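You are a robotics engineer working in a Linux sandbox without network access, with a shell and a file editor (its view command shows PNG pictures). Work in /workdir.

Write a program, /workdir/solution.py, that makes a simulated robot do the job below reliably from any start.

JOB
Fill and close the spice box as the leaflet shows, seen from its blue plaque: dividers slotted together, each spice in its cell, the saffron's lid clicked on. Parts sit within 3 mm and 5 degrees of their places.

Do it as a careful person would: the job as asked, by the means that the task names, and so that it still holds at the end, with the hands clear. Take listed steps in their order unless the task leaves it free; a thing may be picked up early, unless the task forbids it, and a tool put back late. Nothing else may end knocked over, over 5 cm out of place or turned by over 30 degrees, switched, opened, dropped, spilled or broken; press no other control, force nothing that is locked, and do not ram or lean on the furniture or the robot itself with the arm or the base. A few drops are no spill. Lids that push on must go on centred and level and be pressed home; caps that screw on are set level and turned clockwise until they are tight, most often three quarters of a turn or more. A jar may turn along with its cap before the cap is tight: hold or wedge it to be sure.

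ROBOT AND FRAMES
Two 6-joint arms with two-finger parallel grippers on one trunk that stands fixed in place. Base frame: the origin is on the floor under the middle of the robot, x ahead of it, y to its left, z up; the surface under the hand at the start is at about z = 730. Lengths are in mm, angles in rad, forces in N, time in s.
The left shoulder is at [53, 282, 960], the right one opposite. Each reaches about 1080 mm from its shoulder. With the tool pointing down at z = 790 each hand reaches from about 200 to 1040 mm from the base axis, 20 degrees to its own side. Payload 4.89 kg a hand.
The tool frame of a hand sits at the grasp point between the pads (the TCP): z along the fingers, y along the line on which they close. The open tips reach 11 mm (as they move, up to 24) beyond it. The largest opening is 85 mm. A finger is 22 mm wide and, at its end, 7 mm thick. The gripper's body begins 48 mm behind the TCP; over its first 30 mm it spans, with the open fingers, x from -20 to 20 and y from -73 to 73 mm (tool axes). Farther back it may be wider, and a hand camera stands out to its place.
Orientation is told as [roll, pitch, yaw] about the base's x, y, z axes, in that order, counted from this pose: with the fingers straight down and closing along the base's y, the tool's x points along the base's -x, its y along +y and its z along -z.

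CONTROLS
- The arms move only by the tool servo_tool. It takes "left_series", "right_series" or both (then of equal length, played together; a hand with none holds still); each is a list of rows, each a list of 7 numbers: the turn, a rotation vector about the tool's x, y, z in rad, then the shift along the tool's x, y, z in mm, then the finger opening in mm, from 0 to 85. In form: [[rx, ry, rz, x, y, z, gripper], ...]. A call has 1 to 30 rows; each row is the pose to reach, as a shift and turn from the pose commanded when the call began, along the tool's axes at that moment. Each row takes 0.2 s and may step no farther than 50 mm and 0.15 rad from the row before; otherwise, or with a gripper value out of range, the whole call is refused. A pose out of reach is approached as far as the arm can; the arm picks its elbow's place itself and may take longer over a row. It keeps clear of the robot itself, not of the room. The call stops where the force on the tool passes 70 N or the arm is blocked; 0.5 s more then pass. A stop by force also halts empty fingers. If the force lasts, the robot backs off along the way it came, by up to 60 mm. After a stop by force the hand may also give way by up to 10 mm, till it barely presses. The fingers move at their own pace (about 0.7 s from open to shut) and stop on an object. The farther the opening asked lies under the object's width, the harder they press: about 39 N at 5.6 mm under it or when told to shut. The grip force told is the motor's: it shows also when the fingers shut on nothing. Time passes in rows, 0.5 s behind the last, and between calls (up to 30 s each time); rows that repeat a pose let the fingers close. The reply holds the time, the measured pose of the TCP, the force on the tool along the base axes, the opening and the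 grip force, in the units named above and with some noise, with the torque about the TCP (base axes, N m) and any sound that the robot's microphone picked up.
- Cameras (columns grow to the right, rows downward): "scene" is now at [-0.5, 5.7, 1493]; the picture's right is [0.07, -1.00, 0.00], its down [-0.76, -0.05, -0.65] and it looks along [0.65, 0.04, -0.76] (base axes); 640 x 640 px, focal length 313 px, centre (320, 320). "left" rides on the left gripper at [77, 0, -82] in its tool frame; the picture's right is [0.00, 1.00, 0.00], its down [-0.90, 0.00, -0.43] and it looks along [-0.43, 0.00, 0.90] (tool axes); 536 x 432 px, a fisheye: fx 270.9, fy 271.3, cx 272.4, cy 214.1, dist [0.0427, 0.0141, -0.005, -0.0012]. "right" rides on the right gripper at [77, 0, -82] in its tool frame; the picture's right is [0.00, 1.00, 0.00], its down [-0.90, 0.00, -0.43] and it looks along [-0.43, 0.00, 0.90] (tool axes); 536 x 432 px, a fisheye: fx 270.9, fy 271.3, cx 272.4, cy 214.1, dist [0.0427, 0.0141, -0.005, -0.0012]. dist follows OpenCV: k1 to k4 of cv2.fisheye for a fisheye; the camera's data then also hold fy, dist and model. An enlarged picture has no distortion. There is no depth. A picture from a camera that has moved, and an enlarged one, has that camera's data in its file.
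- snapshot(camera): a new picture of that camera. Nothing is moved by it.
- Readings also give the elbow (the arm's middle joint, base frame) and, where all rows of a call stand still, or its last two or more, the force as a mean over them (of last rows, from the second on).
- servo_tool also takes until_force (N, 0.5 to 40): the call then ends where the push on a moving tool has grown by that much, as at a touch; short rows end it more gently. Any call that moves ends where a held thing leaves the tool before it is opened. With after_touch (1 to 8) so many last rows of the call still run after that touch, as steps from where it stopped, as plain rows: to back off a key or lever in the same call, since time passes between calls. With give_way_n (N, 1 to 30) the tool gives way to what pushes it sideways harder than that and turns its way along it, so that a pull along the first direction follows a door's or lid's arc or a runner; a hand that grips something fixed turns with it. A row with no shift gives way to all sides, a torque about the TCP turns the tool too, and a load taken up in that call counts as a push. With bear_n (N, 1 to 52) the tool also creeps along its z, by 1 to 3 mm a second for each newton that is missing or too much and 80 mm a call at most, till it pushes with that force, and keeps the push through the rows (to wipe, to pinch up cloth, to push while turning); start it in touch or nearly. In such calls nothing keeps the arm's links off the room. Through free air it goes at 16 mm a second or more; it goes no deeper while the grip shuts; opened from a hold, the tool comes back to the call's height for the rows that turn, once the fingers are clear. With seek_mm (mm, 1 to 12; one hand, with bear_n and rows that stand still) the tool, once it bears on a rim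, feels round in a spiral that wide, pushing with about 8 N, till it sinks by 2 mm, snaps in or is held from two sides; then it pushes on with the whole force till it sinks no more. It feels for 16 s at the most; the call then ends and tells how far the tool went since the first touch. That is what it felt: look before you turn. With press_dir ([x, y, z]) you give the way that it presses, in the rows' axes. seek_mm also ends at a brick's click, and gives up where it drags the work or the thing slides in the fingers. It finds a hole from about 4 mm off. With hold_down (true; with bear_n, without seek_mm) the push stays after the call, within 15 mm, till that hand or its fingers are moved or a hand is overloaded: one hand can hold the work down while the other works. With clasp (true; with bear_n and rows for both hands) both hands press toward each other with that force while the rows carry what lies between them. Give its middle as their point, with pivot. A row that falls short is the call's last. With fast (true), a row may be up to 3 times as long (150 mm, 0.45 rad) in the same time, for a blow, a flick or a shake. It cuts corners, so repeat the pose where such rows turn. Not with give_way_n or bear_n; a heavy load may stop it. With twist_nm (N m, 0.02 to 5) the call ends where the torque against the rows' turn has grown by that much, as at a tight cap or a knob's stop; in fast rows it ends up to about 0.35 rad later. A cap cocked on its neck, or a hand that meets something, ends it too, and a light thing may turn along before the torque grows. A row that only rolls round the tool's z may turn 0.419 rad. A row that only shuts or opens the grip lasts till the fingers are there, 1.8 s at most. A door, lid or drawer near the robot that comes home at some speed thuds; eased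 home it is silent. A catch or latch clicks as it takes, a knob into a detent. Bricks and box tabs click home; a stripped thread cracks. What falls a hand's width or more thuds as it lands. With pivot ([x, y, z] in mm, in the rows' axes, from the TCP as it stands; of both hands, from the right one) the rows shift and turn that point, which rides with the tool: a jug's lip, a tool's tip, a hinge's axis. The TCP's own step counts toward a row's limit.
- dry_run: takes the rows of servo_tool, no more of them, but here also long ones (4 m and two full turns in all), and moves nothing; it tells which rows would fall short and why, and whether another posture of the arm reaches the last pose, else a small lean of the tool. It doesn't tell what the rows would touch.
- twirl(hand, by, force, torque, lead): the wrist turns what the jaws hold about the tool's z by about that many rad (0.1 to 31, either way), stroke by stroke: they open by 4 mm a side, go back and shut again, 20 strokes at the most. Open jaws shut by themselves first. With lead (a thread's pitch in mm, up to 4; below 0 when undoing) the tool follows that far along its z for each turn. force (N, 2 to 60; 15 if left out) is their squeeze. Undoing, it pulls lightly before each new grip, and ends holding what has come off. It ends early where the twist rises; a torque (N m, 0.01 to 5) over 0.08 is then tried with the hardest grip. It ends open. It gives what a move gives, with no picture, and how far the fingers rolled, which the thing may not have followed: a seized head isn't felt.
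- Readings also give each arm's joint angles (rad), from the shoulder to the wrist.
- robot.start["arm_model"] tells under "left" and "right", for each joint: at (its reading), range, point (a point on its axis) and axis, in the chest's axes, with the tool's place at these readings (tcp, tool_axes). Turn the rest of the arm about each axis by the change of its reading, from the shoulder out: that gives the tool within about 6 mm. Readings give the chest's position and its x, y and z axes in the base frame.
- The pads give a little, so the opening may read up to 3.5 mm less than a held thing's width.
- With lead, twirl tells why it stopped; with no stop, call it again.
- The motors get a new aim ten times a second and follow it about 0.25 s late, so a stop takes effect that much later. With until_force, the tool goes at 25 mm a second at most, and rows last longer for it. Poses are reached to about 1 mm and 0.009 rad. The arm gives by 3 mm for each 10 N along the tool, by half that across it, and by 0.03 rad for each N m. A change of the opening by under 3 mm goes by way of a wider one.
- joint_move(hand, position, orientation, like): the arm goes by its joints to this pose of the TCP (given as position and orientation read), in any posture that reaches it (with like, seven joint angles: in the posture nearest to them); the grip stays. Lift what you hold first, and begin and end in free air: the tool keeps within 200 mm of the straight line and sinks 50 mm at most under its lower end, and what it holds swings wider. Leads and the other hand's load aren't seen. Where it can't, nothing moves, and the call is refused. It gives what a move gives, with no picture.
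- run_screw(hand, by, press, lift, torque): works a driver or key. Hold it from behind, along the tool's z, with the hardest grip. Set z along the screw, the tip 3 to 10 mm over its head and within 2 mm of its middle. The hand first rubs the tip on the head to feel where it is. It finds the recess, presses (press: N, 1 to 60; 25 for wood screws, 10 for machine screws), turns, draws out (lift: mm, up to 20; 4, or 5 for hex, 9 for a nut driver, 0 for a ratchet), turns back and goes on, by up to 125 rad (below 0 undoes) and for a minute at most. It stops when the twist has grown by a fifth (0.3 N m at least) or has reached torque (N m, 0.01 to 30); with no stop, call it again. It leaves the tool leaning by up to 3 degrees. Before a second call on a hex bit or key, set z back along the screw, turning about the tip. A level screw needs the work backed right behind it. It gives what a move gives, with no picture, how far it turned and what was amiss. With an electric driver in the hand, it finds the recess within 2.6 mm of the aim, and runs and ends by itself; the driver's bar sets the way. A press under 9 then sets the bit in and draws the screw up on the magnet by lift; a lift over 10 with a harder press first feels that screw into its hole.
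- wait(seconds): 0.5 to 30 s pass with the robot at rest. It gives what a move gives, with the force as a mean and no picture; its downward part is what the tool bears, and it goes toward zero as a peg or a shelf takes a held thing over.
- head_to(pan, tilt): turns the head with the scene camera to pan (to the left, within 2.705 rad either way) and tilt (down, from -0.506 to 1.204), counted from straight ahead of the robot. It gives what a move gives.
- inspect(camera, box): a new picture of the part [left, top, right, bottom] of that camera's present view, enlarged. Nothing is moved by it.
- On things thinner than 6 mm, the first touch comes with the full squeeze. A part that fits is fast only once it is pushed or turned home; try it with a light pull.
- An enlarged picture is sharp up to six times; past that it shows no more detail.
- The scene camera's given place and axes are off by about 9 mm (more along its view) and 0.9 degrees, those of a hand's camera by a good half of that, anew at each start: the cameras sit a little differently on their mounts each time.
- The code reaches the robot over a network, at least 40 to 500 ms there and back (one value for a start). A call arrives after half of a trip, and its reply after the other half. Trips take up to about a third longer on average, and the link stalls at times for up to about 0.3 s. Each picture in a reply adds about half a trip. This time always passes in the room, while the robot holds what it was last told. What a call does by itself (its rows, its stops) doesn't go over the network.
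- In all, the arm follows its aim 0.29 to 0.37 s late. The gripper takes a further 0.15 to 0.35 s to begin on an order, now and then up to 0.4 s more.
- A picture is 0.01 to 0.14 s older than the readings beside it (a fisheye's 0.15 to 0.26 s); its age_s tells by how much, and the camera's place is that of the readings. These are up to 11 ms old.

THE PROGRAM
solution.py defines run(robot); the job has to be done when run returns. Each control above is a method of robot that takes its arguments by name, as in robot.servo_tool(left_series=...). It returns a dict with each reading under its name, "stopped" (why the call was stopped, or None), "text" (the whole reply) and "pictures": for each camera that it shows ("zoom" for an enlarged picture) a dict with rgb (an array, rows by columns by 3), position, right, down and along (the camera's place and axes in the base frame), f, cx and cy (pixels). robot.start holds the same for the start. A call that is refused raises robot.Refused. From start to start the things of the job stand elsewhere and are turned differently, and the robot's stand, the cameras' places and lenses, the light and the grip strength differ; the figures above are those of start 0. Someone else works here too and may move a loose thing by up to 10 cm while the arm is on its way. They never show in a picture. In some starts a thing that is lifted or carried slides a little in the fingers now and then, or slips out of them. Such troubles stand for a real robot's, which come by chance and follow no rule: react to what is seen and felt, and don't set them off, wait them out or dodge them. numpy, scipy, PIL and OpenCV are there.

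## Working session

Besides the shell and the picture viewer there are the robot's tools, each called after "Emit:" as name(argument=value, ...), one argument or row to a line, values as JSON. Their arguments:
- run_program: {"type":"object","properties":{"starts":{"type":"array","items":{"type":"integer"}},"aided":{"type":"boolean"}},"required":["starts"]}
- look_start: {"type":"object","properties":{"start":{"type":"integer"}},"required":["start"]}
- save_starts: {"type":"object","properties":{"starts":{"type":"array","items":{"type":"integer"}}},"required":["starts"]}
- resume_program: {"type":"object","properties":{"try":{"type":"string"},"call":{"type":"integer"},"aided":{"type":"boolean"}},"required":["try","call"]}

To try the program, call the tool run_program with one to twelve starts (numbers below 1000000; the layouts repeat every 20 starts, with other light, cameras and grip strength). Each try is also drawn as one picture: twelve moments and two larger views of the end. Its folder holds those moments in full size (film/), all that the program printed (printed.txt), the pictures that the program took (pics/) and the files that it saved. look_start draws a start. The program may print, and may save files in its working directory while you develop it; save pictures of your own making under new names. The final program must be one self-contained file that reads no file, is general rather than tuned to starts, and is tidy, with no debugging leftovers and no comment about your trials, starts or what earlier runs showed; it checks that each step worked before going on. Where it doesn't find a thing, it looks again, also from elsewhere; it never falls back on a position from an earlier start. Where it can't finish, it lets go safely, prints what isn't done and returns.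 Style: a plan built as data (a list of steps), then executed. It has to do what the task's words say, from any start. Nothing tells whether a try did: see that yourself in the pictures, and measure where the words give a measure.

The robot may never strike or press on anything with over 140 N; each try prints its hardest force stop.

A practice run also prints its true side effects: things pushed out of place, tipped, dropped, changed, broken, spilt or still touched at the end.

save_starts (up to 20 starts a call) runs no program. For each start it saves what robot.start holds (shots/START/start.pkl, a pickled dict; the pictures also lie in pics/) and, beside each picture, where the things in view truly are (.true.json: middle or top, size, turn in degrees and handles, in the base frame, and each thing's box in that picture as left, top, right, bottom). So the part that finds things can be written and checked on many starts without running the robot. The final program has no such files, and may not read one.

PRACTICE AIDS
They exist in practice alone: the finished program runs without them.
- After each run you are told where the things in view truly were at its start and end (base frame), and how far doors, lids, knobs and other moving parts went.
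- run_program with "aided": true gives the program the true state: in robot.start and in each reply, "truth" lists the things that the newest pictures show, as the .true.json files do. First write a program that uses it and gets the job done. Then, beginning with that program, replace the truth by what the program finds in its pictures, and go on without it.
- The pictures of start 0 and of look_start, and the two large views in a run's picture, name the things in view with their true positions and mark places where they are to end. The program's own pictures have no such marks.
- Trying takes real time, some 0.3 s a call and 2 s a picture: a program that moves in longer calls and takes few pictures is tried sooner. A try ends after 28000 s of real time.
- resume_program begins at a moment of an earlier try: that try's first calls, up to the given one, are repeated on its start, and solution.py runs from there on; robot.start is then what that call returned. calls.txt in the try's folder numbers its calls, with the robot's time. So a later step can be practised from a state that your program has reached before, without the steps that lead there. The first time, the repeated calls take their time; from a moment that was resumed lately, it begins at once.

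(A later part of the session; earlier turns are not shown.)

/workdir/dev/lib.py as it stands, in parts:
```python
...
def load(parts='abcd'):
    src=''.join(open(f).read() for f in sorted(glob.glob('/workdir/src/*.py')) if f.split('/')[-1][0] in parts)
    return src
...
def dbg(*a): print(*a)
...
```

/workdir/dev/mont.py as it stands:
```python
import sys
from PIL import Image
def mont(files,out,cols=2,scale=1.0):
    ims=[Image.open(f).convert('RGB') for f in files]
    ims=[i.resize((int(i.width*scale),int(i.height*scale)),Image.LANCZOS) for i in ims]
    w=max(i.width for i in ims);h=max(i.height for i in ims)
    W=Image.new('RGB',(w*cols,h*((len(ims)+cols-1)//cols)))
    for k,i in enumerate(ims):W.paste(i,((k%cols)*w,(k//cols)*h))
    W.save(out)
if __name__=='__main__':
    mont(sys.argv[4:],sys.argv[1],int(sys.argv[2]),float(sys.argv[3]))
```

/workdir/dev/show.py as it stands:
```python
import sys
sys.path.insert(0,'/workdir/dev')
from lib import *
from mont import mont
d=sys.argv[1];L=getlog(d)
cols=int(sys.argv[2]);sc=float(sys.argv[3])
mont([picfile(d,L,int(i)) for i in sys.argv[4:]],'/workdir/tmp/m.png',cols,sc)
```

Emit:
run_program(
  starts=[121,126],
  aided=false,
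)

```text
start 121: the program ran to its end; ended at 1300 s after 631 calls; force stops 0; side effects: none; picture: runs/037_start121/film.png
truly, at the start (base frame, mm): spice box middle [658.0, 77.0, 748.0], turned -86.0 degrees; dark divider middle [601.0, 347.0, 750.0], turned -110.0 degrees; dark divider middle [629.0, 337.0, 750.0], turned -110.0 degrees; pale divider middle [657.0, 327.0, 750.0], turned -110.0 degrees; pale divider middle [686.0, 316.0, 750.0], turned -110.0 degrees; turmeric cup middle [490.0, -159.0, 753.0], turned 152.0 degrees; chilli cup middle [813.0, -126.0, 753.0], turned 100.0 degrees; cumin cup middle [728.0, -263.0, 753.0], turned -58.0 degrees; cardamom cup middle [630.0, -217.0, 753.0], turned 111.0 degrees; saffron cup middle [626.0, -93.0, 753.0], turned 96.0 degrees; salt cup middle [478.0, -68.0, 753.0], turned 153.0 degrees; nigella cup middle [497.0, 122.0, 753.0], turned -89.0 degrees; rose petal cup middle [421.0, -246.0, 753.0], turned -179.0 degrees; sumac cup middle [716.0, -134.0, 753.0], turned -180.0 degrees; spice box lid middle [864.0, 354.0, 761.0], turned -10.0 degrees; saffron cup lid middle [825.0, 69.0, 736.0], turned -67.0 degrees
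truly, at the end (base frame, mm): spice box middle [657.0, 78.0, 748.0], turned -86.0 degrees; dark divider middle [687.0, 80.0, 752.0], turned 94.0 degrees; dark divider middle [628.0, 75.0, 752.0], turned 94.0 degrees; pale divider middle [655.0, 107.0, 752.0], turned -176.0 degrees; pale divider middle [659.0, 48.0, 752.0], turned -176.0 degrees; turmeric cup middle [593.0, 133.0, 760.0], turned 111.0 degrees; chilli cup middle [598.0, 74.0, 760.0], turned 59.0 degrees; cumin cup middle [602.0, 15.0, 760.0], turned -99.0 degrees; cardamom cup middle [653.0, 137.0, 760.0], turned 70.0 degrees; saffron cup middle [657.0, 78.0, 760.0], turned 56.0 degrees; salt cup middle [661.0, 19.0, 760.0], turned 124.0 degrees; nigella cup middle [712.0, 142.0, 760.0], turned -134.0 degrees; rose petal cup middle [717.0, 83.0, 760.0], turned 140.0 degrees; sumac cup middle [720.0, 24.0, 760.0], turned 140.0 degrees; spice box lid middle [864.0, 354.0, 761.0], turned -10.0 degrees; saffron cup lid middle [655.0, 79.0, 785.0], turned -109.0 degrees
put the nigella in its cell: the nigella is not where it should be
click the saffron's lid on: it has not clicked on
click the saffron's lid on: the hand met something on its way down
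click the saffron's lid on: the hand met something on its way down
click the saffron's lid on: the hand met something on its way down
click the saffron's lid on: the cap is not where it should be
click the saffron's lid on: the cap is not where it should be
click the saffron's lid on: the cap is not where it should be
click the saffron's lid on: the cap is not where it should be
click the saffron's lid on: the cap is not where it should be
click the saffron's lid on: the cap is not where it should be
Not done: click the saffron's lid on; centre the cups; close the box

start 126: the program ran to its end; ended at 1062 s after 566 calls; force stops 0; side effects: none; picture: runs/037_start126/film.png
truly, at the start (base frame, mm): spice box middle [431.0, 189.0, 748.0], turned 3.0 degrees; dark divider middle [457.0, 423.0, 750.0], turned -73.0 degrees; dark divider middle [485.0, 432.0, 750.0], turned -73.0 degrees; pale divider middle [514.0, 441.0, 750.0], turned -73.0 degrees; pale divider middle [543.0, 449.0, 750.0], turned -73.0 degrees; turmeric cup middle [545.0, 15.0, 753.0], turned 145.0 degrees; chilli cup middle [446.0, 13.0, 753.0], turned 93.0 degrees; cumin cup middle [735.0, -137.0, 753.0], turned 9.0 degrees; cardamom cup middle [711.0, 250.0, 753.0], turned -5.0 degrees; saffron cup middle [784.0, -227.0, 753.0], turned 41.0 degrees; salt cup middle [635.0, 47.0, 753.0], turned 55.0 degrees; nigella cup middle [637.0, 154.0, 753.0], turned -71.0 degrees; rose petal cup middle [724.0, 124.0, 753.0], turned -9.0 degrees; sumac cup middle [491.0, -172.0, 753.0], turned -42.0 degrees; spice box lid middle [822.0, 437.0, 761.0], turned -130.0 degrees; saffron cup lid middle [740.0, 35.0, 736.0], turned 149.0 degrees
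truly, at the end (base frame, mm): spice box middle [430.0, 190.0, 748.0], turned 3.0 degrees; dark divider middle [428.0, 220.0, 752.0], turned 3.0 degrees; dark divider middle [432.0, 161.0, 752.0], turned 3.0 degrees; pale divider middle [401.0, 189.0, 752.0], turned -87.0 degrees; pale divider middle [459.0, 192.0, 752.0], turned -87.0 degrees; turmeric cup middle [373.0, 128.0, 760.0], turned 103.0 degrees; chilli cup middle [432.0, 133.0, 760.0], turned 51.0 degrees; cumin cup middle [491.0, 136.0, 760.0], turned -32.0 degrees; cardamom cup middle [370.0, 188.0, 760.0], turned -46.0 degrees; saffron cup middle [429.0, 189.0, 760.0], turned 88.0 degrees; salt cup middle [488.0, 195.0, 760.0], turned 104.0 degrees; nigella cup middle [366.0, 245.0, 760.0], turned -23.0 degrees; rose petal cup middle [426.0, 249.0, 760.0], turned 74.0 degrees; sumac cup middle [484.0, 252.0, 760.0], turned 7.0 degrees; spice box lid middle [430.0, 192.0, 791.0], turned -87.0 degrees; saffron cup lid middle [429.0, 189.0, 780.0], turned 107.0 degrees
The box is filled and closed.
```

```bash
cd /workdir && awk '/STEP click the saffron/{f=1} f' runs/037_start121/dbg.txt | grep -v "square" | cut -c1-210 | head -190
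```

```text
#474 STEP click the saffron's lid on 0
#475    play right 7 {} None [596.53 132.14 979.97 -0.709 -0.0070 0.0000] -0.40 0.01 85.30 
#476    play right 20 {} None [471.73 -447.76 1062.57 -0.0030 0.0000 -0.0020] 0.00 0.01 85.30 
#477    play left 13 {} None [754.60 160.70 964.12 -0.0020 0.0090 0.0000] -0.30 0.00 85.30 
#478    play left 27 {'until_force': 4} None [840.40 68.90 936.32 -0.0020 0.0070 -0.0020] -0.30 0.03 85.30 
#479    play left 2 {} None [840.40 68.90 936.42 -0.0020 0.0050 -0.0020] 0.50 -0.01 85.30 
#480    disc [826.87 68.67 735.66 27.65] (1.00)
#480 pick cap [826.87 68.67 735.66] left 0.00 -0.71 0.00
#481    play left 22 {'until_force': 4} None [824.02 69.39 828.69 -0.0020 0.0070 -0.0020] 0.00 0.00 85.30 
#482    play left 2 {} None [824.02 69.49 828.89 -0.0020 0.0050 -0.0020] 0.20 0.02 85.30 
#483    centre [826.87 68.67 735.66] [3.700 -0.500 0.0000] 0.86
#485    play left 1 {} None [824.24 69.33 828.84 -0.0020 0.0050 -0.0020] 0.00 0.00 66.30 
#486    play left 14 {'until_force': 4} None [826.24 68.53 762.54 -0.0020 0.0070 -0.0010] 0.30 -0.02 66.30 
#487    play left 2 {} None [826.24 68.53 762.74 -0.0020 0.0050 -0.0020] 0.10 -0.01 66.30 
#488    play left 3 {} None [830.34 68.83 763.44 -0.0020 0.0050 -0.0020] 0.90 0.01 66.30 
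#489    play left 3 {} None [830.14 68.73 763.54 -0.0020 -0.0040 -0.0020] -0.60 0.01 66.30 
#490    play left 5 {'until_force': 4} stopped in row 5  touch [830.94 68.63 748.64 -0.0020 -0.0020 0.0000] 1.40 -0.01 66.30 
#491    play left 5 {} None [831.14 68.73 751.64 -0.0020 -0.0020 0.0000] 5.60 0.00 54.20 
#491 held cap [0.597 -0.563 15.97]
#492    play left 8 {} None [830.54 67.63 825.54 -0.0020 -0.0020 0.0000] 0.30 -0.03 54.20 
#493    play left 1 {} None [830.74 66.83 839.84 -0.0020 -0.0020 0.0020] -1.20 -0.00 54.20 
#494    play left 10 {} None [653.44 68.83 839.84 -0.0020 -0.0020 0.0000] 0.40 -0.03 54.20 
#495    play left 11 {} None [654.34 76.43 840.54 -0.712 0.0040 -0.0040] -0.40 0.03 54.20 
#497    play left 8 {} None [702.44 36.05 859.50 -0.712 0.0040 -0.0040] -0.60 -0.01 54.20 
#498    centre [658.27 76.82 783.00] [0.1000 -0.200 0.0000] 0.97
#500    play left 7 {} None [655.15 76.74 858.94 -0.712 0.0040 -0.0040] -0.90 0.01 54.20 
#501    play left 8 {} None [654.55 76.94 821.64 -0.712 0.0040 -0.0040] 0.20 -0.00 54.20 
#502    play left 3 {} None [658.05 75.84 821.84 -0.721 -0.0040 0.0020] -0.80 0.01 54.20 
#503    play left 3 {} None [658.95 76.74 820.64 -0.712 0.0040 -0.0040] -0.20 0.02 54.20 
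#504    play left 13 {'until_force': 3.0} None [659.55 77.24 808.44 -0.712 0.0040 -0.0040] -0.50 0.02 54.20 
#505    play left 12 {'until_force': 4} stopped in row 6  touch [659.85 76.64 804.74 -0.712 0.0040 -0.0040] 0.90 -0.05 54.20 
#505 depth 2.77 off [1.062 0.390 2.771 0.0031 0.0060 -0.0040]
#506    play left 11 {'until_force': 15} None [659.65 75.64 800.24 -0.712 -0.0050 -0.0040] 9.70 -0.05 54.20 
#507    play left 5 {} None [659.65 75.54 800.54 -0.712 -0.0070 -0.0040] 0.70 0.02 65.30 
#508    play left 1 {} None [658.65 76.64 815.44 -0.712 -0.0070 -0.0040] 0.40 0.03 65.30 
#509    play left 1 {} None [659.85 76.54 833.54 -0.712 -0.0070 -0.0040] -0.50 0.02 65.30 
#510    play left 4 {} None [658.75 76.64 840.44 -0.712 0.0000 0.0020] 0.90 -0.01 85.20 
#511    centre [658.37 76.62 786.00] [2.800 -2.600 0.0000] 0.55
#513    play left 4 {} None [661.71 73.83 827.21 -0.712 0.0000 0.0020] -0.10 -0.01 85.20 
#514    play left 5 {} None [661.61 73.73 827.41 -0.712 0.0020 0.0020] -0.10 0.02 0.10 
#515    play left 24 {'until_force': 3} stopped in row 12 touch [661.01 73.33 819.61 -0.712 0.0000 0.0000] 0.30 0.01 0.10 
#516    play left 1 {} None [660.91 74.33 825.21 -0.712 0.0020 0.0000] -0.20 0.01 0.10 
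#516 CHECK cap 9.41 False [2.900 -2.800 0.0000]
#516 TROUBLE it has not clicked on 
#517    play left 5 {} None [660.51 74.33 825.61 -0.712 0.0020 0.0000] -0.70 -0.02 11.00 
#518    play left 4 {} None [661.21 75.13 855.91 -0.712 0.0000 0.0020] 0.00 -0.01 11.00 
#519    play left 1 {} None [659.91 75.13 879.91 -0.712 0.0000 0.0020] -0.60 -0.01 11.00 
#519 STEP click the saffron's lid on 1
#520    play left 1 {} None [661.11 75.03 879.71 -0.703 0.0020 0.0000] 0.00 -0.01 84.50 
#521    play left 13 {'until_force': 4} None [673.71 61.93 937.21 -0.703 0.0000 0.0020] 0.20 0.01 84.50 
#522    play left 2 {} None [673.71 62.03 937.11 -0.703 0.0020 0.0000] -0.10 -0.04 84.50 
#523    disc [656.79 78.19 786.00 27.99] (0.92)
#523 pick cap [656.79 78.19 786.00] left -0.70 -0.71 0.00
#524    play left 21 {'until_force': 4} None [655.30 77.47 839.37 -0.703 0.0020 0.0000] 0.20 0.01 84.50 
#525    play left 2 {} None [655.30 77.47 839.37 -0.703 0.0020 0.0000] 0.00 -0.00 84.50 
#526    centre [656.79 78.19 786.00] [5.50 -3.800 0.0000] 0.55
#528    play left 1 {} None [655.38 77.54 839.40 -0.703 0.0020 0.0000] -0.40 -0.02 66.10 
#529    play left 6 {'until_force': 4} None [661.98 74.94 813.40 -0.703 0.0020 0.0000] -0.10 0.02 66.10 
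#530    play left 2 {} None [661.88 75.04 813.40 -0.703 0.0020 0.0000] -0.60 0.02 66.10 
#531    play left 3 {} None [661.88 75.04 813.40 -0.703 0.0020 0.0000] 0.30 -0.01 66.10 
#532    play left 3 {} None [662.68 73.64 814.80 -0.695 0.0010 0.0000] 0.90 0.01 66.10 
#533    play left 5 {'until_force': 4} stopped in row 5  touch [662.98 73.64 800.30 -0.695 0.0010 0.0000] 0.50 0.01 66.10 
#533 TROUBLE the hand met something on its way down 
#534    play left 5 {} None [662.98 73.54 800.40 -0.695 0.0010 0.0000] -0.30 0.00 78.00 
#535    play left 4 {} None [662.28 73.74 830.30 -0.695 0.0000 0.0000] 0.70 -0.03 78.00 
#536    play left 4 {} None [662.98 73.74 878.70 -0.695 0.0010 0.0000] 0.10 0.06 78.00 
#536 STEP click the saffron's lid on 2
#537    play left 13 {} None [662.38 72.84 879.70 0.702 0.0020 0.0020] 0.10 -0.02 84.80 
#538    play left 13 {'until_force': 4} None [674.58 85.44 937.60 0.700 0.0020 0.0020] 0.00 0.02 84.80 
#539    play left 2 {} None [674.48 85.34 937.50 0.700 0.0020 0.0020] 0.30 -0.01 84.80 
#540    disc [656.93 78.78 786.00 27.80] (0.79)
#540 pick cap [656.93 78.78 786.00] left 0.70 0.86 0.00
#541    play left 20 {'until_force': 4} None [656.98 78.55 840.52 0.700 0.0020 0.0020] 0.50 0.01 84.80 
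#542    play left 2 {} None [657.08 78.55 840.72 0.700 0.0020 0.0020] -0.40 0.01 84.80 
#543    centre [656.93 78.78 786.00] [1.300 1.900 0.0000] 0.65
#545    play left 1 {} None [657.02 78.65 840.63 0.700 0.0020 0.0020] 0.00 0.02 65.80 
#546    play left 6 {'until_force': 4} None [658.02 80.35 813.93 0.700 0.0020 0.0020] -0.40 0.01 65.80 
#547    play left 2 {} None [658.12 80.35 814.13 0.700 0.0020 0.0020] 1.20 0.00 65.80 
#548    play left 5 {'until_force': 4} stopped in row 5  touch [657.62 80.35 800.93 0.700 0.0020 0.0020] 0.70 -0.03 65.80 
#548 TROUBLE the hand met something on its way down 
#549    play left 5 {} None [657.62 80.35 801.03 0.700 0.0020 0.0020] 0.50 -0.03 76.70 
#550    play left 4 {} None [657.92 80.75 830.33 0.700 0.0000 0.0020] -0.80 0.01 76.70 
#551    play left 4 {} None [657.32 81.65 879.93 0.700 0.0000 0.0020] 0.40 0.02 76.70 
#551 STEP click the saffron's lid on 3
#552    play left 20 {} None [658.22 81.05 879.83 -1.602 0.0000 0.0000] -0.20 -0.03 84.80 
#553    play left 13 {'until_force': 4} None [656.72 63.25 938.13 -1.602 0.0000 0.0000] -0.40 -0.01 84.80 
#554    play left 2 {} None [656.82 63.25 938.13 -1.602 0.0000 0.0000] -0.40 0.01 84.80 
#555    disc [655.96 77.11 786.00 27.92] (0.54)
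#555 pick cap [655.96 77.11 786.00] left -1.60 -0.71 0.00
#556    play left 20 {'until_force': 4} None [655.02 76.82 840.28 -1.602 0.0000 -0.0020] -0.20 0.02 84.80 
#557    play left 2 {} None [655.02 76.82 840.48 -1.602 0.0000 0.0000] -0.30 0.03 84.80 
#558    centre [655.96 77.11 786.00] [1.000 -4.40 0.0000] 0.60
#560    play left 1 {} None [655.16 76.81 840.36 -1.602 0.0000 0.0000] -0.70 0.02 66.10 
#561    play left 6 {'until_force': 4} None [655.86 72.81 813.56 -1.602 0.0000 0.0000] -0.20 -0.03 66.10 
#562    play left 2 {} None [655.86 72.81 813.66 -1.602 0.0000 0.0000] 0.20 -0.03 66.10 
#563    play left 3 {} None [656.96 72.71 813.56 -1.602 0.0000 0.0000] 0.40 -0.01 66.10 
#564    play left 5 {'until_force': 4} stopped in row 5  touch [657.46 71.81 801.56 -1.602 0.0000 0.0000] 1.00 0.01 66.10 
#564 TROUBLE the hand met something on its way down 
#565    play left 5 {} None [657.36 71.81 801.66 -1.602 0.0000 0.0000] -0.30 0.01 77.00 
#566    play left 4 {} None [657.06 72.11 831.26 -1.602 0.0000 0.0000] -0.10 0.01 77.00 
#567    play left 4 {} None [657.26 72.71 879.86 -1.602 0.0000 0.0000] 0.90 -0.00 77.00 
#567 STEP click the saffron's lid on 4
#568    play left 20 {} None [657.26 72.71 879.76 0.829 0.0000 0.0020] 0.00 0.03 85.00 
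#569    play left 7 {} None [657.06 72.01 879.86 1.600 0.0000 0.0040] -0.30 0.01 85.00 
#570    play left 13 {'until_force': 4} None [655.96 89.61 937.96 1.599 0.0000 0.0040] -0.60 -0.01 85.00 
#571    play left 2 {} None [655.86 89.51 937.86 1.599 0.0000 0.0040] 0.00 0.02 85.00 
#572    disc [656.44 79.08 786.00 27.74] (0.75)
#572 pick cap [656.44 79.08 786.00] left 1.60 0.86 0.00
#573    play left 20 {'until_force': 4} None [655.80 79.38 838.96 1.599 0.0000 0.0040] 0.60 0.02 85.00 
#574    play left 2 {} None [655.80 79.38 839.06 1.599 0.0000 0.0040] 0.60 -0.02 85.00 
#575    centre [656.44 79.08 786.00] [0.700 2.500 0.0000] 0.70
#576 TROUBLE the cap is not where it should be 
#577    play left 5 {} None [655.81 79.42 839.23 1.599 0.0000 0.0040] -0.70 -0.01 85.00 
#578    play left 4 {} None [656.81 78.52 870.23 1.599 0.0000 0.0040] 0.40 0.04 85.00 
#579    play left 1 {} None [656.41 78.62 879.83 1.599 0.0000 0.0040] -0.30 -0.06 85.00 
#579 STEP click the saffron's lid on 5
#580    play left 12 {'until_force': 4} None [654.91 89.52 937.53 1.599 0.0000 0.0040] 0.30 0.05 85.00 
#581    play left 2 {} None [654.91 89.52 937.53 1.599 0.0000 0.0040] 1.30 -0.01 85.00 
#582    disc [656.22 78.97 786.00 27.78] (0.79)
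#582 pick cap [656.22 78.97 786.00] left 1.60 0.86 0.00
#583    play left 20 {'until_force': 4} None [656.20 79.64 839.59 1.599 0.0000 0.0040] 0.50 0.00 85.00 
#584    play left 2 {} None [656.20 79.64 839.79 1.599 0.0000 0.0040] -0.20 0.01 85.00 
#585    centre [656.22 78.97 786.00] [1.000 2.200 0.0000] 0.72
#586 TROUBLE the cap is not where it should be 
#587    play left 5 {} None [656.21 79.66 839.82 1.599 0.0000 0.0040] 0.10 -0.01 85.00 
#588    play left 4 {} None [656.11 78.76 869.72 1.599 0.0000 0.0040] 0.00 0.02 85.00 
#589    play left 1 {} None [656.01 78.66 880.52 1.599 0.0000 0.0040] 0.60 0.02 85.00 
#589 STEP click the saffron's lid on 6
#590    play left 12 {'until_force': 4} None [656.61 89.56 937.12 1.599 0.0000 0.0040] 0.60 0.02 85.00 
#591    play left 2 {} None [656.51 89.46 936.92 1.599 0.0000 0.0040] -0.50 0.00 85.00 
#592    disc [656.51 79.10 786.00 27.72] (0.82)
#592 pick cap [656.51 79.10 786.00] left 1.60 0.86 0.00
#593    play left 20 {'until_force': 4} None [655.93 79.02 838.83 1.599 0.0000 0.0040] -0.30 0.01 85.00 
#594    play left 2 {} None [656.03 79.22 838.73 1.599 0.0000 0.0040] 0.50 0.03 85.00 
#595    centre [656.51 79.10 786.00] [0.700 2.200 0.0000] 0.70
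#596 TROUBLE the cap is not where it should be 
#597    play left 5 {} None [656.07 79.29 838.74 1.599 0.0000 0.0040] 0.40 -0.02 85.00 
#598    play left 4 {} None [655.57 80.19 869.44 1.599 0.0000 0.0040] -0.50 -0.02 85.00 
#599    play left 1 {} None [656.07 79.09 880.04 1.599 0.0000 0.0040] 0.40 -0.01 85.00 
#599 STEP click the saffron's lid on 7
#600    play left 12 {'until_force': 4} None [656.07 89.29 937.64 1.599 0.0000 0.0040] 0.60 0.03 85.00 
#601    play left 2 {} None [655.97 89.29 937.64 1.599 0.0000 0.0040] -0.20 0.02 85.00 
#602    disc [656.63 79.13 786.00 27.72] (0.76)
#602 pick cap [656.63 79.13 786.00] left 1.60 0.86 0.00
#603    play left 20 {'until_force': 4} None [656.48 78.74 839.94 1.599 0.0000 0.0040] 0.60 0.01 85.00 
#604    play left 2 {} None [656.48 78.74 840.14 1.599 0.0000 0.0040] 0.20 -0.02 85.00 
#605    centre [656.63 79.13 786.00] [0.700 1.900 0.0000] 0.70
#606 TROUBLE the cap is not where it should be 
#607    play left 5 {} None [656.45 78.76 840.11 1.599 0.0000 0.0040] -0.80 -0.02 85.00 
#608    play left 4 {} None [655.65 78.86 869.41 1.599 0.0000 0.0040] 0.00 0.00 85.00 
#609    play left 1 {} None [655.95 78.66 879.61 1.599 0.0000 0.0040] -0.20 -0.04 85.00 
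#609 STEP click the saffron's lid on 8
#610    play left 12 {'until_force': 4} None [655.85 89.66 936.61 1.599 0.0000 0.0040] 0.50 0.02 85.00 
#611    play left 2 {} None [655.85 89.66 936.61 1.599 0.0000 0.0040] 0.10 0.01 85.00 
#612    disc [656.37 79.33 786.00 27.68] (0.69)
#612 pick cap [656.37 79.33 786.00] left 1.60 0.86 0.00
#613    play left 20 {'until_force': 4} None [656.08 79.15 839.85 1.599 0.0000 0.0040] 0.40 -0.02 85.00 
#614    play left 2 {} None [656.08 79.25 839.75 1.599 0.0000 0.0040] 0.30 -0.02 85.00 
#615    centre [656.37 79.33 786.00] [1.000 1.600 0.0000] 0.71
#616 TROUBLE the cap is not where it should be 
#617    play left 5 {} None [656.24 79.09 839.84 1.599 0.0000 0.0040] 0.90 -0.02 85.00 
#618    play left 4 {} None [656.44 78.49 869.04 1.599 0.0000 0.0040] 0.00 -0.03 85.00 
#619    play left 1 {} None [656.44 79.39 879.84 1.599 0.0000 0.0040] -0.10 0.01 85.00 
#619 STEP click the saffron's lid on 9
#620    play left 12 {'until_force': 4} None [656.44 89.79 938.44 1.599 0.0000 0.0040] 0.50 -0.03 85.00 
#621    play left 2 {} None [656.54 89.69 938.24 1.599 0.0000 0.0040] 0.10 0.02 85.00 
#622    disc [656.57 79.26 786.00 27.73] (0.76)
#622 pick cap [656.57 79.26 786.00] left 1.60 0.86 0.00
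#623    play left 20 {'until_force': 4} None [656.23 78.59 839.58 1.599 0.0000 0.0040] -0.30 -0.01 85.00 
#624    play left 2 {} None [656.13 78.79 839.58 1.599 0.0000 0.0040] 0.00 -0.01 85.00 
#625    centre [656.57 79.26 786.00] [0.400 1.900 0.0000] 0.71
#626 TROUBLE the cap is not where it should be 
#627    play left 5 {} None [655.94 78.87 839.46 1.599 0.0000 0.0040] -0.20 -0.00 85.00 
#628    play left 4 {} None [655.84 79.47 869.96 1.599 0.0000 0.0040] -0.50 -0.01 85.00 
#629    play left 1 {} None [655.94 79.57 880.26 1.599 0.0000 0.0040] 0.40 -0.00 85.00 
#630    play left 7 {} None [656.74 78.57 979.86 1.599 0.0000 0.0040] 0.70 0.00 85.00 
#631    play left 18 {} None [470.24 470.27 1061.76 0.0020 0.0070 0.0030] -0.40 -0.02 85.00 
CPU 22
```

```bash
cd /workdir && cat dev/harness.py dev/lib.py; for f in runs/03[2-7]_*/dbg.txt; do echo -n "$f: "; grep -h "CHECK cap" $f | cut -d' ' -f4- | tr '\n' ';'; echo; done
```

```text
# ---- dev harness
import pickle as _pickle
np.set_printoptions(suppress=True, linewidth=250, precision=2)
_LOG = []


def _fmt(x):
    if isinstance(x, np.ndarray) and x.ndim == 1 and x.dtype.kind == 'f':
        return '[' + ' '.join(f'{v:.4f}' if abs(v) < 0.1 else f'{v:.3f}' if abs(v) < 4 else f'{v:.2f}' for v in x) + ']'
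    if isinstance(x, (float, np.floating)):
        return f'{x:.2f}'
    if isinstance(x, (tuple, list)):
        return '(' + ', '.join(_fmt(v) for v in x) + ')'
    return str(x)


_OUT = []


def dbg(*a):
    line = ' '.join([f'#{len(_LOG) - 1}', *[_fmt(x) for x in a]])
    _OUT.append(line)
    if globals().get('_ECHO'):
        print(line)


def sound(reply):
    known = ('clock', 'left', 'right', 'chest', 'head pan', 'stopped')
    return [l for l in reply['text'].split('\n') if l.strip() and not l.startswith(known)] or ''


def _strip(r):
    r = dict(r)
    r['pictures'] = {k: {a: b for a, b in p.items() if a != 'rgb'} for k, p in r.get('pictures', {}).items()}
    return r


class _Rec:
    def __init__(self, robot):
        self._r = robot
        self.start = robot.start
        self.Refused = robot.Refused
        _LOG.append(('start', {}, _strip(robot.start)))

    def __getattr__(self, name):
        def call(**kw):
            try:
                r = getattr(self._r, name)(**kw)
            except self.Refused as e:
                _LOG.append((name, kw, str(e)))
                raise
            _LOG.append((name, kw, _strip(r)))
            return r
        return call


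_run = run


def run(robot):
    try:
        _run(_Rec(robot))
    except Exception as e:
        import traceback
        _OUT.append('CRASH ' + traceback.format_exc())
        print('CRASH', repr(e))
    finally:
        import time
        _OUT.append(f'CPU {time.process_time():.0f}')
        if type(robot).__name__ != 'Replay':
            _pickle.dump(_LOG, open('log.pkl', 'wb'))
            open('dbg.txt', 'w').write('\n'.join(_OUT) + '\n')
import glob,pickle,numpy as np,cv2
def load(parts='abcd'):
    src=''.join(open(f).read() for f in sorted(glob.glob('/workdir/src/*.py')) if f.split('/')[-1][0] in parts)
    return src
def thing(t,name): return [x for x in t if x['name']==name]
def getlog(d):
    L=pickle.load(open(d+'/log.pkl','rb'));return L
def getpic(d,L,i,cam=None):
    r=L[i][2];k=cam or list(r['pictures'])[0];p=dict(r['pictures'][k])
    p['rgb']=cv2.imread(picfile(d,L,i,k))[...,::-1].copy();return p
def picfile(d,L,i,k=None):
    k=k or list(L[i][2]['pictures'])[0]
    files=sorted(glob.glob(f'{d}/pics/*_{k}.png'),key=lambda f:int(f.split('/')[-1].split('_')[0]))
    n=sum(1 for e in L[:i] if isinstance(e[2],dict) and k in e[2]['pictures'])
    return files[n]
class Replay:
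    replay=True
    class Refused(Exception):pass
    def __init__(s,d):
        s.d=d;s.L=getlog(d);s.i=0;s.start=s.get(0)
    def get(s,i):
        r=dict(s.L[i][2]);r['pictures']={k:getpic(s.d,s.L,i,k) for k in r['pictures']};return r
    def __getattr__(s,name):
        def call(**kw):
            s.i+=1
            if s.i>=len(s.L) or s.L[s.i][0]!=name: raise SystemExit(f'replay diverged at {s.i}: {name}')
            return s.get(s.i)
        return call
def dbg(*a): print(*a)
import re
def mounts(d):
    M={}
    for l in open(d+'/dbg.txt'):
        m=re.match(r'#\d+ calibrate (\w+) \[(.*?)\]',l)
        if m: M[m.group(1)]=np.array(m.group(2).split(),float)[3:]
    return M
def vec(l,k=0): return np.array(re.findall(r'\[(.*?)\]',l)[k].split(),float)
def lines(d,key): return [(int(l.split()[0][1:]),l.rstrip()) for l in open(d+'/dbg.txt') if key in l]
def getview(G,d,L,i):
    side=L[i][1]['camera'];j=i
    while not isinstance(L[j][2],dict) or f'{side}_width' not in L[j][2]: j-=1
    return G['View'](getpic(d,L,i),L[j][2][f'{side}_width'],mounts(d).get(side,np.zeros(7)))
def env(parts='abcd'):
    G={'dbg':lambda *a:None};exec(load(parts),G);return G
np.set_printoptions(suppress=True,linewidth=200,precision=2)
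runs/034_start1006/dbg.txt: 0.75 True [0.500 -0.100 0.0000];
runs/034_start1007/dbg.txt: 1.36 True [-1.600 0.800 0.0000];
runs/034_start1011/dbg.txt: 0.41 True [-1.000 0.500 0.0000];
runs/034_start1018/dbg.txt: 0.76 True [-0.400 0.200 0.0000];
runs/034_start1023/dbg.txt: 0.17 True [-0.100 -0.400 0.0000];
runs/034_start1028/dbg.txt: 0.67 True [-1.300 -1.000 0.0000];
runs/034_start103/dbg.txt: 0.94 True [-0.100 -0.100 0.0000];
runs/034_start1036/dbg.txt: 1.22 True [1.100 -0.100 0.0000];
runs/034_start1039/dbg.txt: -0.16 True [0.800 1.100 0.0000];
runs/034_start11/dbg.txt: 0.21 True [-1.000 0.200 0.0000];
runs/034_start17/dbg.txt: 0.77 True [-1.600 0.800 0.0000];
runs/034_start7/dbg.txt: 1.17 True [0.800 0.500 0.0000];
runs/035_start108/dbg.txt: 1.24 True [-1.900 2.300 0.0000];
runs/035_start109/dbg.txt: 0.63 True [-0.700 1.700 0.0000];
runs/035_start110/dbg.txt: 1.30 True [2.600 0.800 0.0000];
runs/035_start111/dbg.txt: 0.35 True [-0.400 -0.100 0.0000];
runs/035_start112/dbg.txt: 0.62 True [-0.400 -2.800 0.0000];
runs/035_start113/dbg.txt: 0.33 True [-0.100 -0.400 0.0000];
runs/035_start114/dbg.txt: 0.55 True [0.500 -0.400 0.0000];
runs/035_start115/dbg.txt: 0.40 True [-1.300 -0.400 0.0000];
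runs/035_start116/dbg.txt: 0.09 True [0.500 0.200 0.0000];
runs/035_start117/dbg.txt: 0.69 True [-0.100 1.700 0.0000];
runs/035_start118/dbg.txt: 0.06 True [-2.500 -1.000 0.0000];
runs/035_start119/dbg.txt: 1.05 True [-0.700 3.500 0.0000];
runs/037_start121/dbg.txt: 9.41 False [2.900 -2.800 0.0000];
runs/037_start126/dbg.txt: 0.71 True [-0.400 -1.300 0.0000];
```

```bash
cd /workdir && echo "noted heights:"; cat runs/0[23]*/dbg.txt 2>/dev/null | grep "noted" | grep -v None | awk '{n=$3=="cap"?"cap":"cup"; z=$NF; sub(/\]/,"",z); print n, z}' | sort | uniq -c | sort -k2,2 -k3,3n; echo "CHECK cap false:"; grep -l "CHECK cap.*False" runs/*/dbg.txt; python3 - <<'E'
import glob,re,numpy as np
cap,cup=[],[]
for f in glob.glob('/workdir/runs/0[23]*/dbg.txt'):
    prev=None
    for l in open(f):
        if 'noted' in l and 'None' not in l and prev and ' disc ' in prev:
            v=np.array(re.findall(r'\[(.*?)\]',prev)[0].split(),float)
            (cap if 'noted cap' in l else cup).append(v)
        prev=l
for n,a in (('cap',cap),('cup',cup)):
    a=np.array(a);print(n,len(a),'z pct',np.percentile(a[:,2],[0,1,5,25,50,75,95,99,100]).round(1),'r',np.percentile(a[:,3],[0,5,50,95,100]).round(2))
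E
python3 dev/show.py runs/037_start121 4 0.6 480 483 484 511 512 523 526 527 543 544 575 576
```

```text
noted heights:
     42 cap 0.0000
      1 cap 735.66
      1 cap 736.40
      1 cap 736.71
      1 cap 736.96
     81 cap 742.00
    425 cup 0.0000
    586 cup 776.00
      1 cup 781.76
      1 cup 782.61
CHECK cap false:
runs/037_start121/dbg.txt
cap 127 z pct [735.4 735.8 736.9 738.5 739.9 741.4 743.  743.5 743.6] r [25.4  26.46 27.2  28.12 28.25]
cup 1013 z pct [773.3 773.9 774.7 776.5 777.1 777.7 778.9 781.6 828.8] r [22.33 22.53 23.61 24.29 24.94]
```

View /workdir/tmp/m.png

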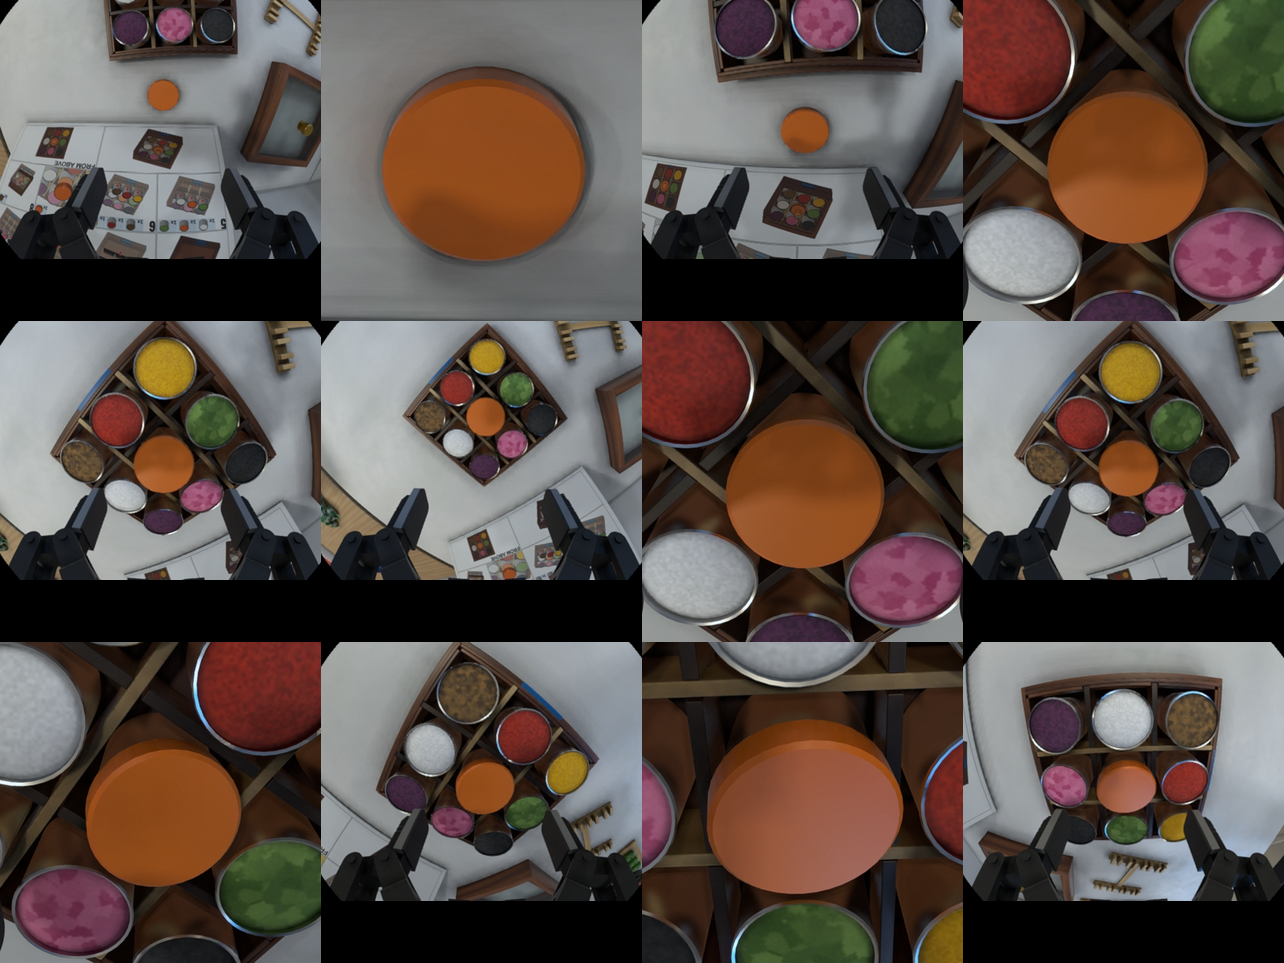

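```bash
cd /workdir && sed -n 598,665p src/e_job.py; cat dev/x_lid2.py; cat dev/x_cuplive.py | head -70; grep -h "noted.*78[12]\." runs/0[23]*/dbg.txt; grep -n "cap" runs/036_start126/printed.txt; ls runs/036_start126/pics | wc -l
```

```text
                    return close.top_first(block, job.fallen.get(name, 0 * UP))
                finds.append((rating + share, close, block))
    _, close, block = max(finds, key=lambda find: find[0])
    return needed(close, f"the {name}").top_first(block, job.fallen.get(name, 0 * UP))


def landing(job, hand, held, half, pitch, blocks):
    """The tool's pose that sets a held cylinder down, with this pitch, where the table has most room."""
    options = []
    for (one, other), offset in product(combinations(job.table, 2), (-1.6, -1.2, -0.6, 0.0, 0.6, 1.2, 1.6)):
        spot = (one + other) / 2
        yaw, free = hand.bearing(spot) + offset, clearance(spot + 5 * UP, blocks[1:])
        tool = tool_axes(yaw, pitch)
        axis = tool @ held[1][:, 2]
        middle = spot + (half[2] * abs(axis[2]) + half[0] * np.hypot(*axis[:2])) * UP
        goal = pose(middle - tool @ held[0], yaw, pitch)
        if free > 35 and hand.slack(shifted(goal, z=110)) > 15 and (pitch < 0.5 or abs(offset) > 1):
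            room = clearance(hand_points(goal, 2 * half[0] + 11), blocks[1:]).min()
            options.append((min(room, 25) + 0.5 * min(free, 80) - 8 * axis[0] * (abs(axis[2]) < 0.6)
                            - 0.02 * apart(spot, hand.aim) - 0.1 * max(NEAR - spot[0], spot[0] - 600, 0), room, goal))
    for _, room, goal in sorted(options, key=lambda option: -option[0])[:12]:
        if room > 5 and hand.reaches(shifted(goal, z=110), goal):
            return goal
    raise Trouble("there is no room to set it down")


def turn_upward(job, name, block):
    """Take up a fallen cup or cap and set it down as near to upright as may be; gives where its top points."""
    hand = job.use(hand_near(job, block.middle))
    if hand.slack(pose(at_height(block.middle, CLEAR), 0.0)) < 15:
        hand = job.use(job.left if hand is job.right else job.right)
    leaflets = Block(np.array([max(BACK, block.middle[0]) + 180, 0, TABLE]), np.eye(3), np.array([100, 900, 400]))
    blocks = job.blocks(len(DIVIDERS), name) + [leaflets]
    turnings = sorted(possible_turnings(block, blocks, hand.bearing(block.middle)), key=lambda pair: 8 * sum(
        np.linalg.norm((other - pair[1].goal) * [1, 1, 1, 30, 30, 30]) < 12 for other in job.barred) - pair[0])
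    turning = needed(next((turning for _, turning in turnings[:400:8]
                           if hand.reaches(drawn_back(turning.goal, 110), turning.goal)), None), "a way to grip it")
    dbg('turning', name, hand.side, block.middle, block.axes[:, 2], *turning)
    slide_onto(job, hand, turning.goal, turning.opening)
    job.barred.append(turning.goal)
    held = hold(job, hand, name, turning.width, block.middle, block.axes)
    hand.rise(max(CLEAR, hand.aim[2] + 60), 12)
    goal = landing(job, hand, held, block.half, turning.pitch, blocks)
    dbg('landing', goal)
    carry(hand, pose(at_height(goal, hand.aim[2]), goal[3], hand.aim[4]))
    hand.move(pose(at_height(goal, hand.aim[2]), *goal[3:]), rest=0)
    if not hand.approach(shifted(goal, z=12)):
        raise met_something(job, goal)
    hand.touch(shifted(goal, z=-12), 1.5, 1)
    tool = tool_axes(*goal[3:])
    leave(job, at_height(goal[:3] + tool @ held[0], TABLE + DISCS[name].high))
    hand.move(drawn_back(hand.aim, 60), 10, rest=0)
    hand.rise(CLEAR + 20)
    hand.move(pose(hand.aim, hand.aim[3]), rest=0)
    return tool @ held[1][:, 2] * [1, 1, 0]


def seek_upright(job, name):
    """Look for a standing cup or cap around its last place, then all over; tells whether it is found."""
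    last = job.places.get(name, job.box)
    middle = np.array([min(last[0], SURVEY_LIMIT - 50), last[1]])
    views = scan(job, hand_near(job, last), middle + [(-90, 0), (-20, 90), (50, 0), (-20, -90)])
    outside = [other for other in DISCS if other not in job.places or apart(job.places[other], job.box) > BOX_HALF]
    return name in (note_discs(job, views, [name], last, 200, (0.0, BOX_FLOOR - TABLE))
                    or find_spices(job, {name, *outside}))


def seek_disc(job, name):


# ---- experiment: lose the lid once on its way
_carry = carry
_SHARE = [None]


def carry(hand, goal):
    if _SHARE[0] is None or hand.held_width < 20 or hand.held_width > 30:
        return _carry(hand, goal)
    share, _SHARE[0] = _SHARE[0], None
    start = hand.aim
    near, far = sorted((hand.aim, goal), key=lambda end: end[0])
    stops = [start] + [pose((near[0], far[1], hand.aim[2]), *far[3:])] * int(far[0] > max(BACK, near[0] + 30)) + [goal]
    path = []
    for a, b in zip(stops, stops[1:]):
        path += list(np.linspace(a, b, int(max(apart(a, b) / 25, np.abs(a[3:] - b[3:]).sum() / 0.13)) + 2)[1:])
    k = max(int(share * len(path)), 1)
    if k > 12:
        hand.play(path[:k - 8])
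        path, k = path[k - 8:], 8
    path = (path + [path[-1]] * 8)[:k + 4]
    series = hand.series(path)
    for i, row in enumerate(series['left_series']):
        row[6] = 0.0 if i < k - 2 else 40.0
    hand.held_width = 0.0
    hand.note(hand.robot.servo_tool(**series))
    hand.ordered, hand.grip = hand.reading.copy(), 40.0
    dbg('DROP lid', share)
    raise Trouble('lost')


def arm(job):
    _SHARE[0] = np.random.default_rng(int(job.box[0] * 1000)).uniform(0.62, 1.0)


PLAN.insert(-1, Step('arm', arm))
ATTEMPTS = 4


# ---- experiment: lose each cup once on its way, and take the views for a search
def drop_on_way(job, hand, goal, share):
    hand.rise(goal[2])
    start = hand.aim
    near, far = sorted((hand.aim, goal), key=lambda end: end[0])
    stops = [start] + [pose((near[0], far[1], hand.aim[2]), *far[3:])] * int(far[0] > max(BACK, near[0] + 30)) + [goal]
    path = []
    for a, b in zip(stops, stops[1:]):
        path += list(np.linspace(a, b, int(max(apart(a, b) / 25, np.abs(a[3:] - b[3:]).sum() / 0.13)) + 2)[1:])
    others = [p for n, p in job.places.items() if n in DISCS and n != job.taken[0]]
    risky = [i for i, p in enumerate(path) if apart(p, job.box) < 135 or any(15 < apart(p, o) < 48 for o in others)]
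    k = max(risky[int(share * len(risky))], 1)
    if k > 12:
        hand.play(path[:k - 8])
        path, k = path[k - 8:], 8
    path = (path + [path[-1]] * 8)[:k + 4]
    series = hand.series(path)
    for i, row in enumerate(series[hand.side + '_series']):
        row[6] = 0.0 if i < k - 2 else 64.0
    hand.held_width = 0.0
    hand.note(hand.robot.servo_tool(**series))
    hand.ordered, hand.grip = hand.reading.copy(), 64.0
    dbg('DROP', job.taken[0], k, len(path))


def true_cup(hand, name):
    r = hand.robot.snapshot(camera=hand.side)
    key = 'saffron cup lid' if name == 'cap' else 'rose petal cup' if name == 'rose' else name + ' cup'
    return [(t['centre'], t['tilt'], t['yaw']) for t in r.get('truth', []) if t['name'] == key]


_hover = hover
_DROPS = {'sumac', 'saffron', 'cumin', 'turmeric', 'cap', 'cardamom', 'chilli', 'salt'}


def hover(job, goal, z):
    name = job.taken[0]
    if name not in _DROPS:
        return _hover(job, goal, z)
    _DROPS.discard(name)
    rng = np.random.default_rng(int(abs(job.box[0] * 1000) + sum(map(ord, name))) % 100000)
    drop_on_way(job, job.busy, pose(at_height(job.box, z), *goal()[3:]), rng.random() ** 1.5)
    raise Trouble('lost')


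_find_fallen = find_fallen


def find_fallen(job, name):
    try:
        return _find_fallen(job, name)
    finally:
        dbg('TRUTH', name, true_cup(job.busy, name))


ATTEMPTS = 4
SEARCH_SPOTS = SEARCH_SPOTS[[1, 4]]
#164 noted cumin [781.69 -369.09 776.00 0.0000]
#170 noted saffron [782.97 -225.17 776.00 0.0000]
#163 noted chilli [782.60 -149.56 776.00 0.0000]
#164 noted cumin [781.69 -368.90 776.00 0.0000]
#199 noted sumac [623.06 12.58 782.61]
#794 noted cumin [663.24 20.36 781.76]
#176 noted chilli [782.91 -149.56 776.00]
#179 noted chilli [781.91 -150.41 776.00]
262
```

```bash
cd /workdir && python3 - <<'E'
import glob,json,sys
sys.path.insert(0,'dev')
fs=sorted(glob.glob('runs/036_start126/pics/*.json'),key=lambda f:int(f.split('/')[-1].split('_')[0]))
for f in fs:
    j=json.load(open(f));n=int(f.split('/')[-1].split('_')[0])
    if 290<n<430: print(f.split('/')[-1][:-5],[round(v) for v in j['position']],end=' | ')
E
```

```text
292_zoom [565, 155, 912] | 293_right [565, 155, 912] | 303_right [381, 132, 940] | 317_zoom [319, 188, 941] | 318_right [319, 188, 940] | 322_right [579, 47, 1019] | 325_zoom [562, 46, 912] | 326_right [562, 46, 912] | 336_right [381, 132, 941] | 349_zoom [441, 136, 942] | 350_right [441, 136, 942] | 354_right [726, -225, 1019] | 357_zoom [710, -226, 912] | 363_right [725, -225, 1020] | 365_right [602, -154, 1131] | 368_right [671, -63, 1130] | 370_right [743, -153, 1129] | 372_right [671, -247, 1129] | 376_right [809, -220, 1020] | 379_zoom [793, -219, 913] | 380_right [793, -219, 913] | 393_right [839, -268, 1019] | 396_zoom [826, -284, 912] | 397_right [826, -284, 912] | 408_right [380, 132, 940] | 421_zoom [382, 133, 942] | 422_right [382, 133, 942] | 429_left [650, 251, 1019] | 
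```

```bash
cd /workdir && python3 - <<'E'
import sys
sys.path.insert(0,'dev')
from mont import mont
d='runs/036_start126/pics/'
mont([d+n+'.png' for n in "354_right 357_zoom 363_right 376_right 379_zoom 380_right 393_right 396_zoom".split()],'tmp/m.png',4,0.6)
E
sed -n 325,375p runs/036_start126/calls.txt | tr '\n' ';'
```

```text
325 633.7 s servo_tool;326 639.8 s servo_tool;327 640.9 s servo_tool;328 641.0 s snapshot;329 646.3 s servo_tool;330 647.4 s servo_tool;331 647.5 s inspect;332 647.7 s snapshot;333 649.3 s servo_tool;334 651.2 s servo_tool;335 652.4 s servo_tool;336 653.7 s servo_tool;337 655.5 s servo_tool;338 657.4 s servo_tool;339 658.8 s servo_tool;340 660.5 s servo_tool;341 663.3 s servo_tool;342 666.6 s servo_tool;343 667.8 s servo_tool;344 667.8 s snapshot;345 673.1 s servo_tool;346 674.3 s servo_tool;347 674.4 s inspect;348 674.6 s snapshot;349 675.9 s servo_tool;350 677.7 s servo_tool;351 678.8 s servo_tool;352 680.1 s servo_tool;353 682.1 s servo_tool;354 684.4 s servo_tool;355 686.7 s servo_tool;356 691.5 s servo_tool;357 696.6 s servo_tool;358 696.7 s snapshot;359 697.7 s servo_tool;360 699.2 s servo_tool;361 700.6 s servo_tool;362 704.1 s servo_tool;363 708.6 s servo_tool;364 711.4 s servo_tool;365 712.7 s servo_tool;366 714.0 s servo_tool;367 715.3 s servo_tool;368 717.4 s servo_tool;369 719.0 s servo_tool;370 721.1 s servo_tool;371 721.2 s inspect;372 721.4 s snapshot;373 723.6 s servo_tool;374 728.8 s servo_tool;375 731.1 s servo_tool;
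```

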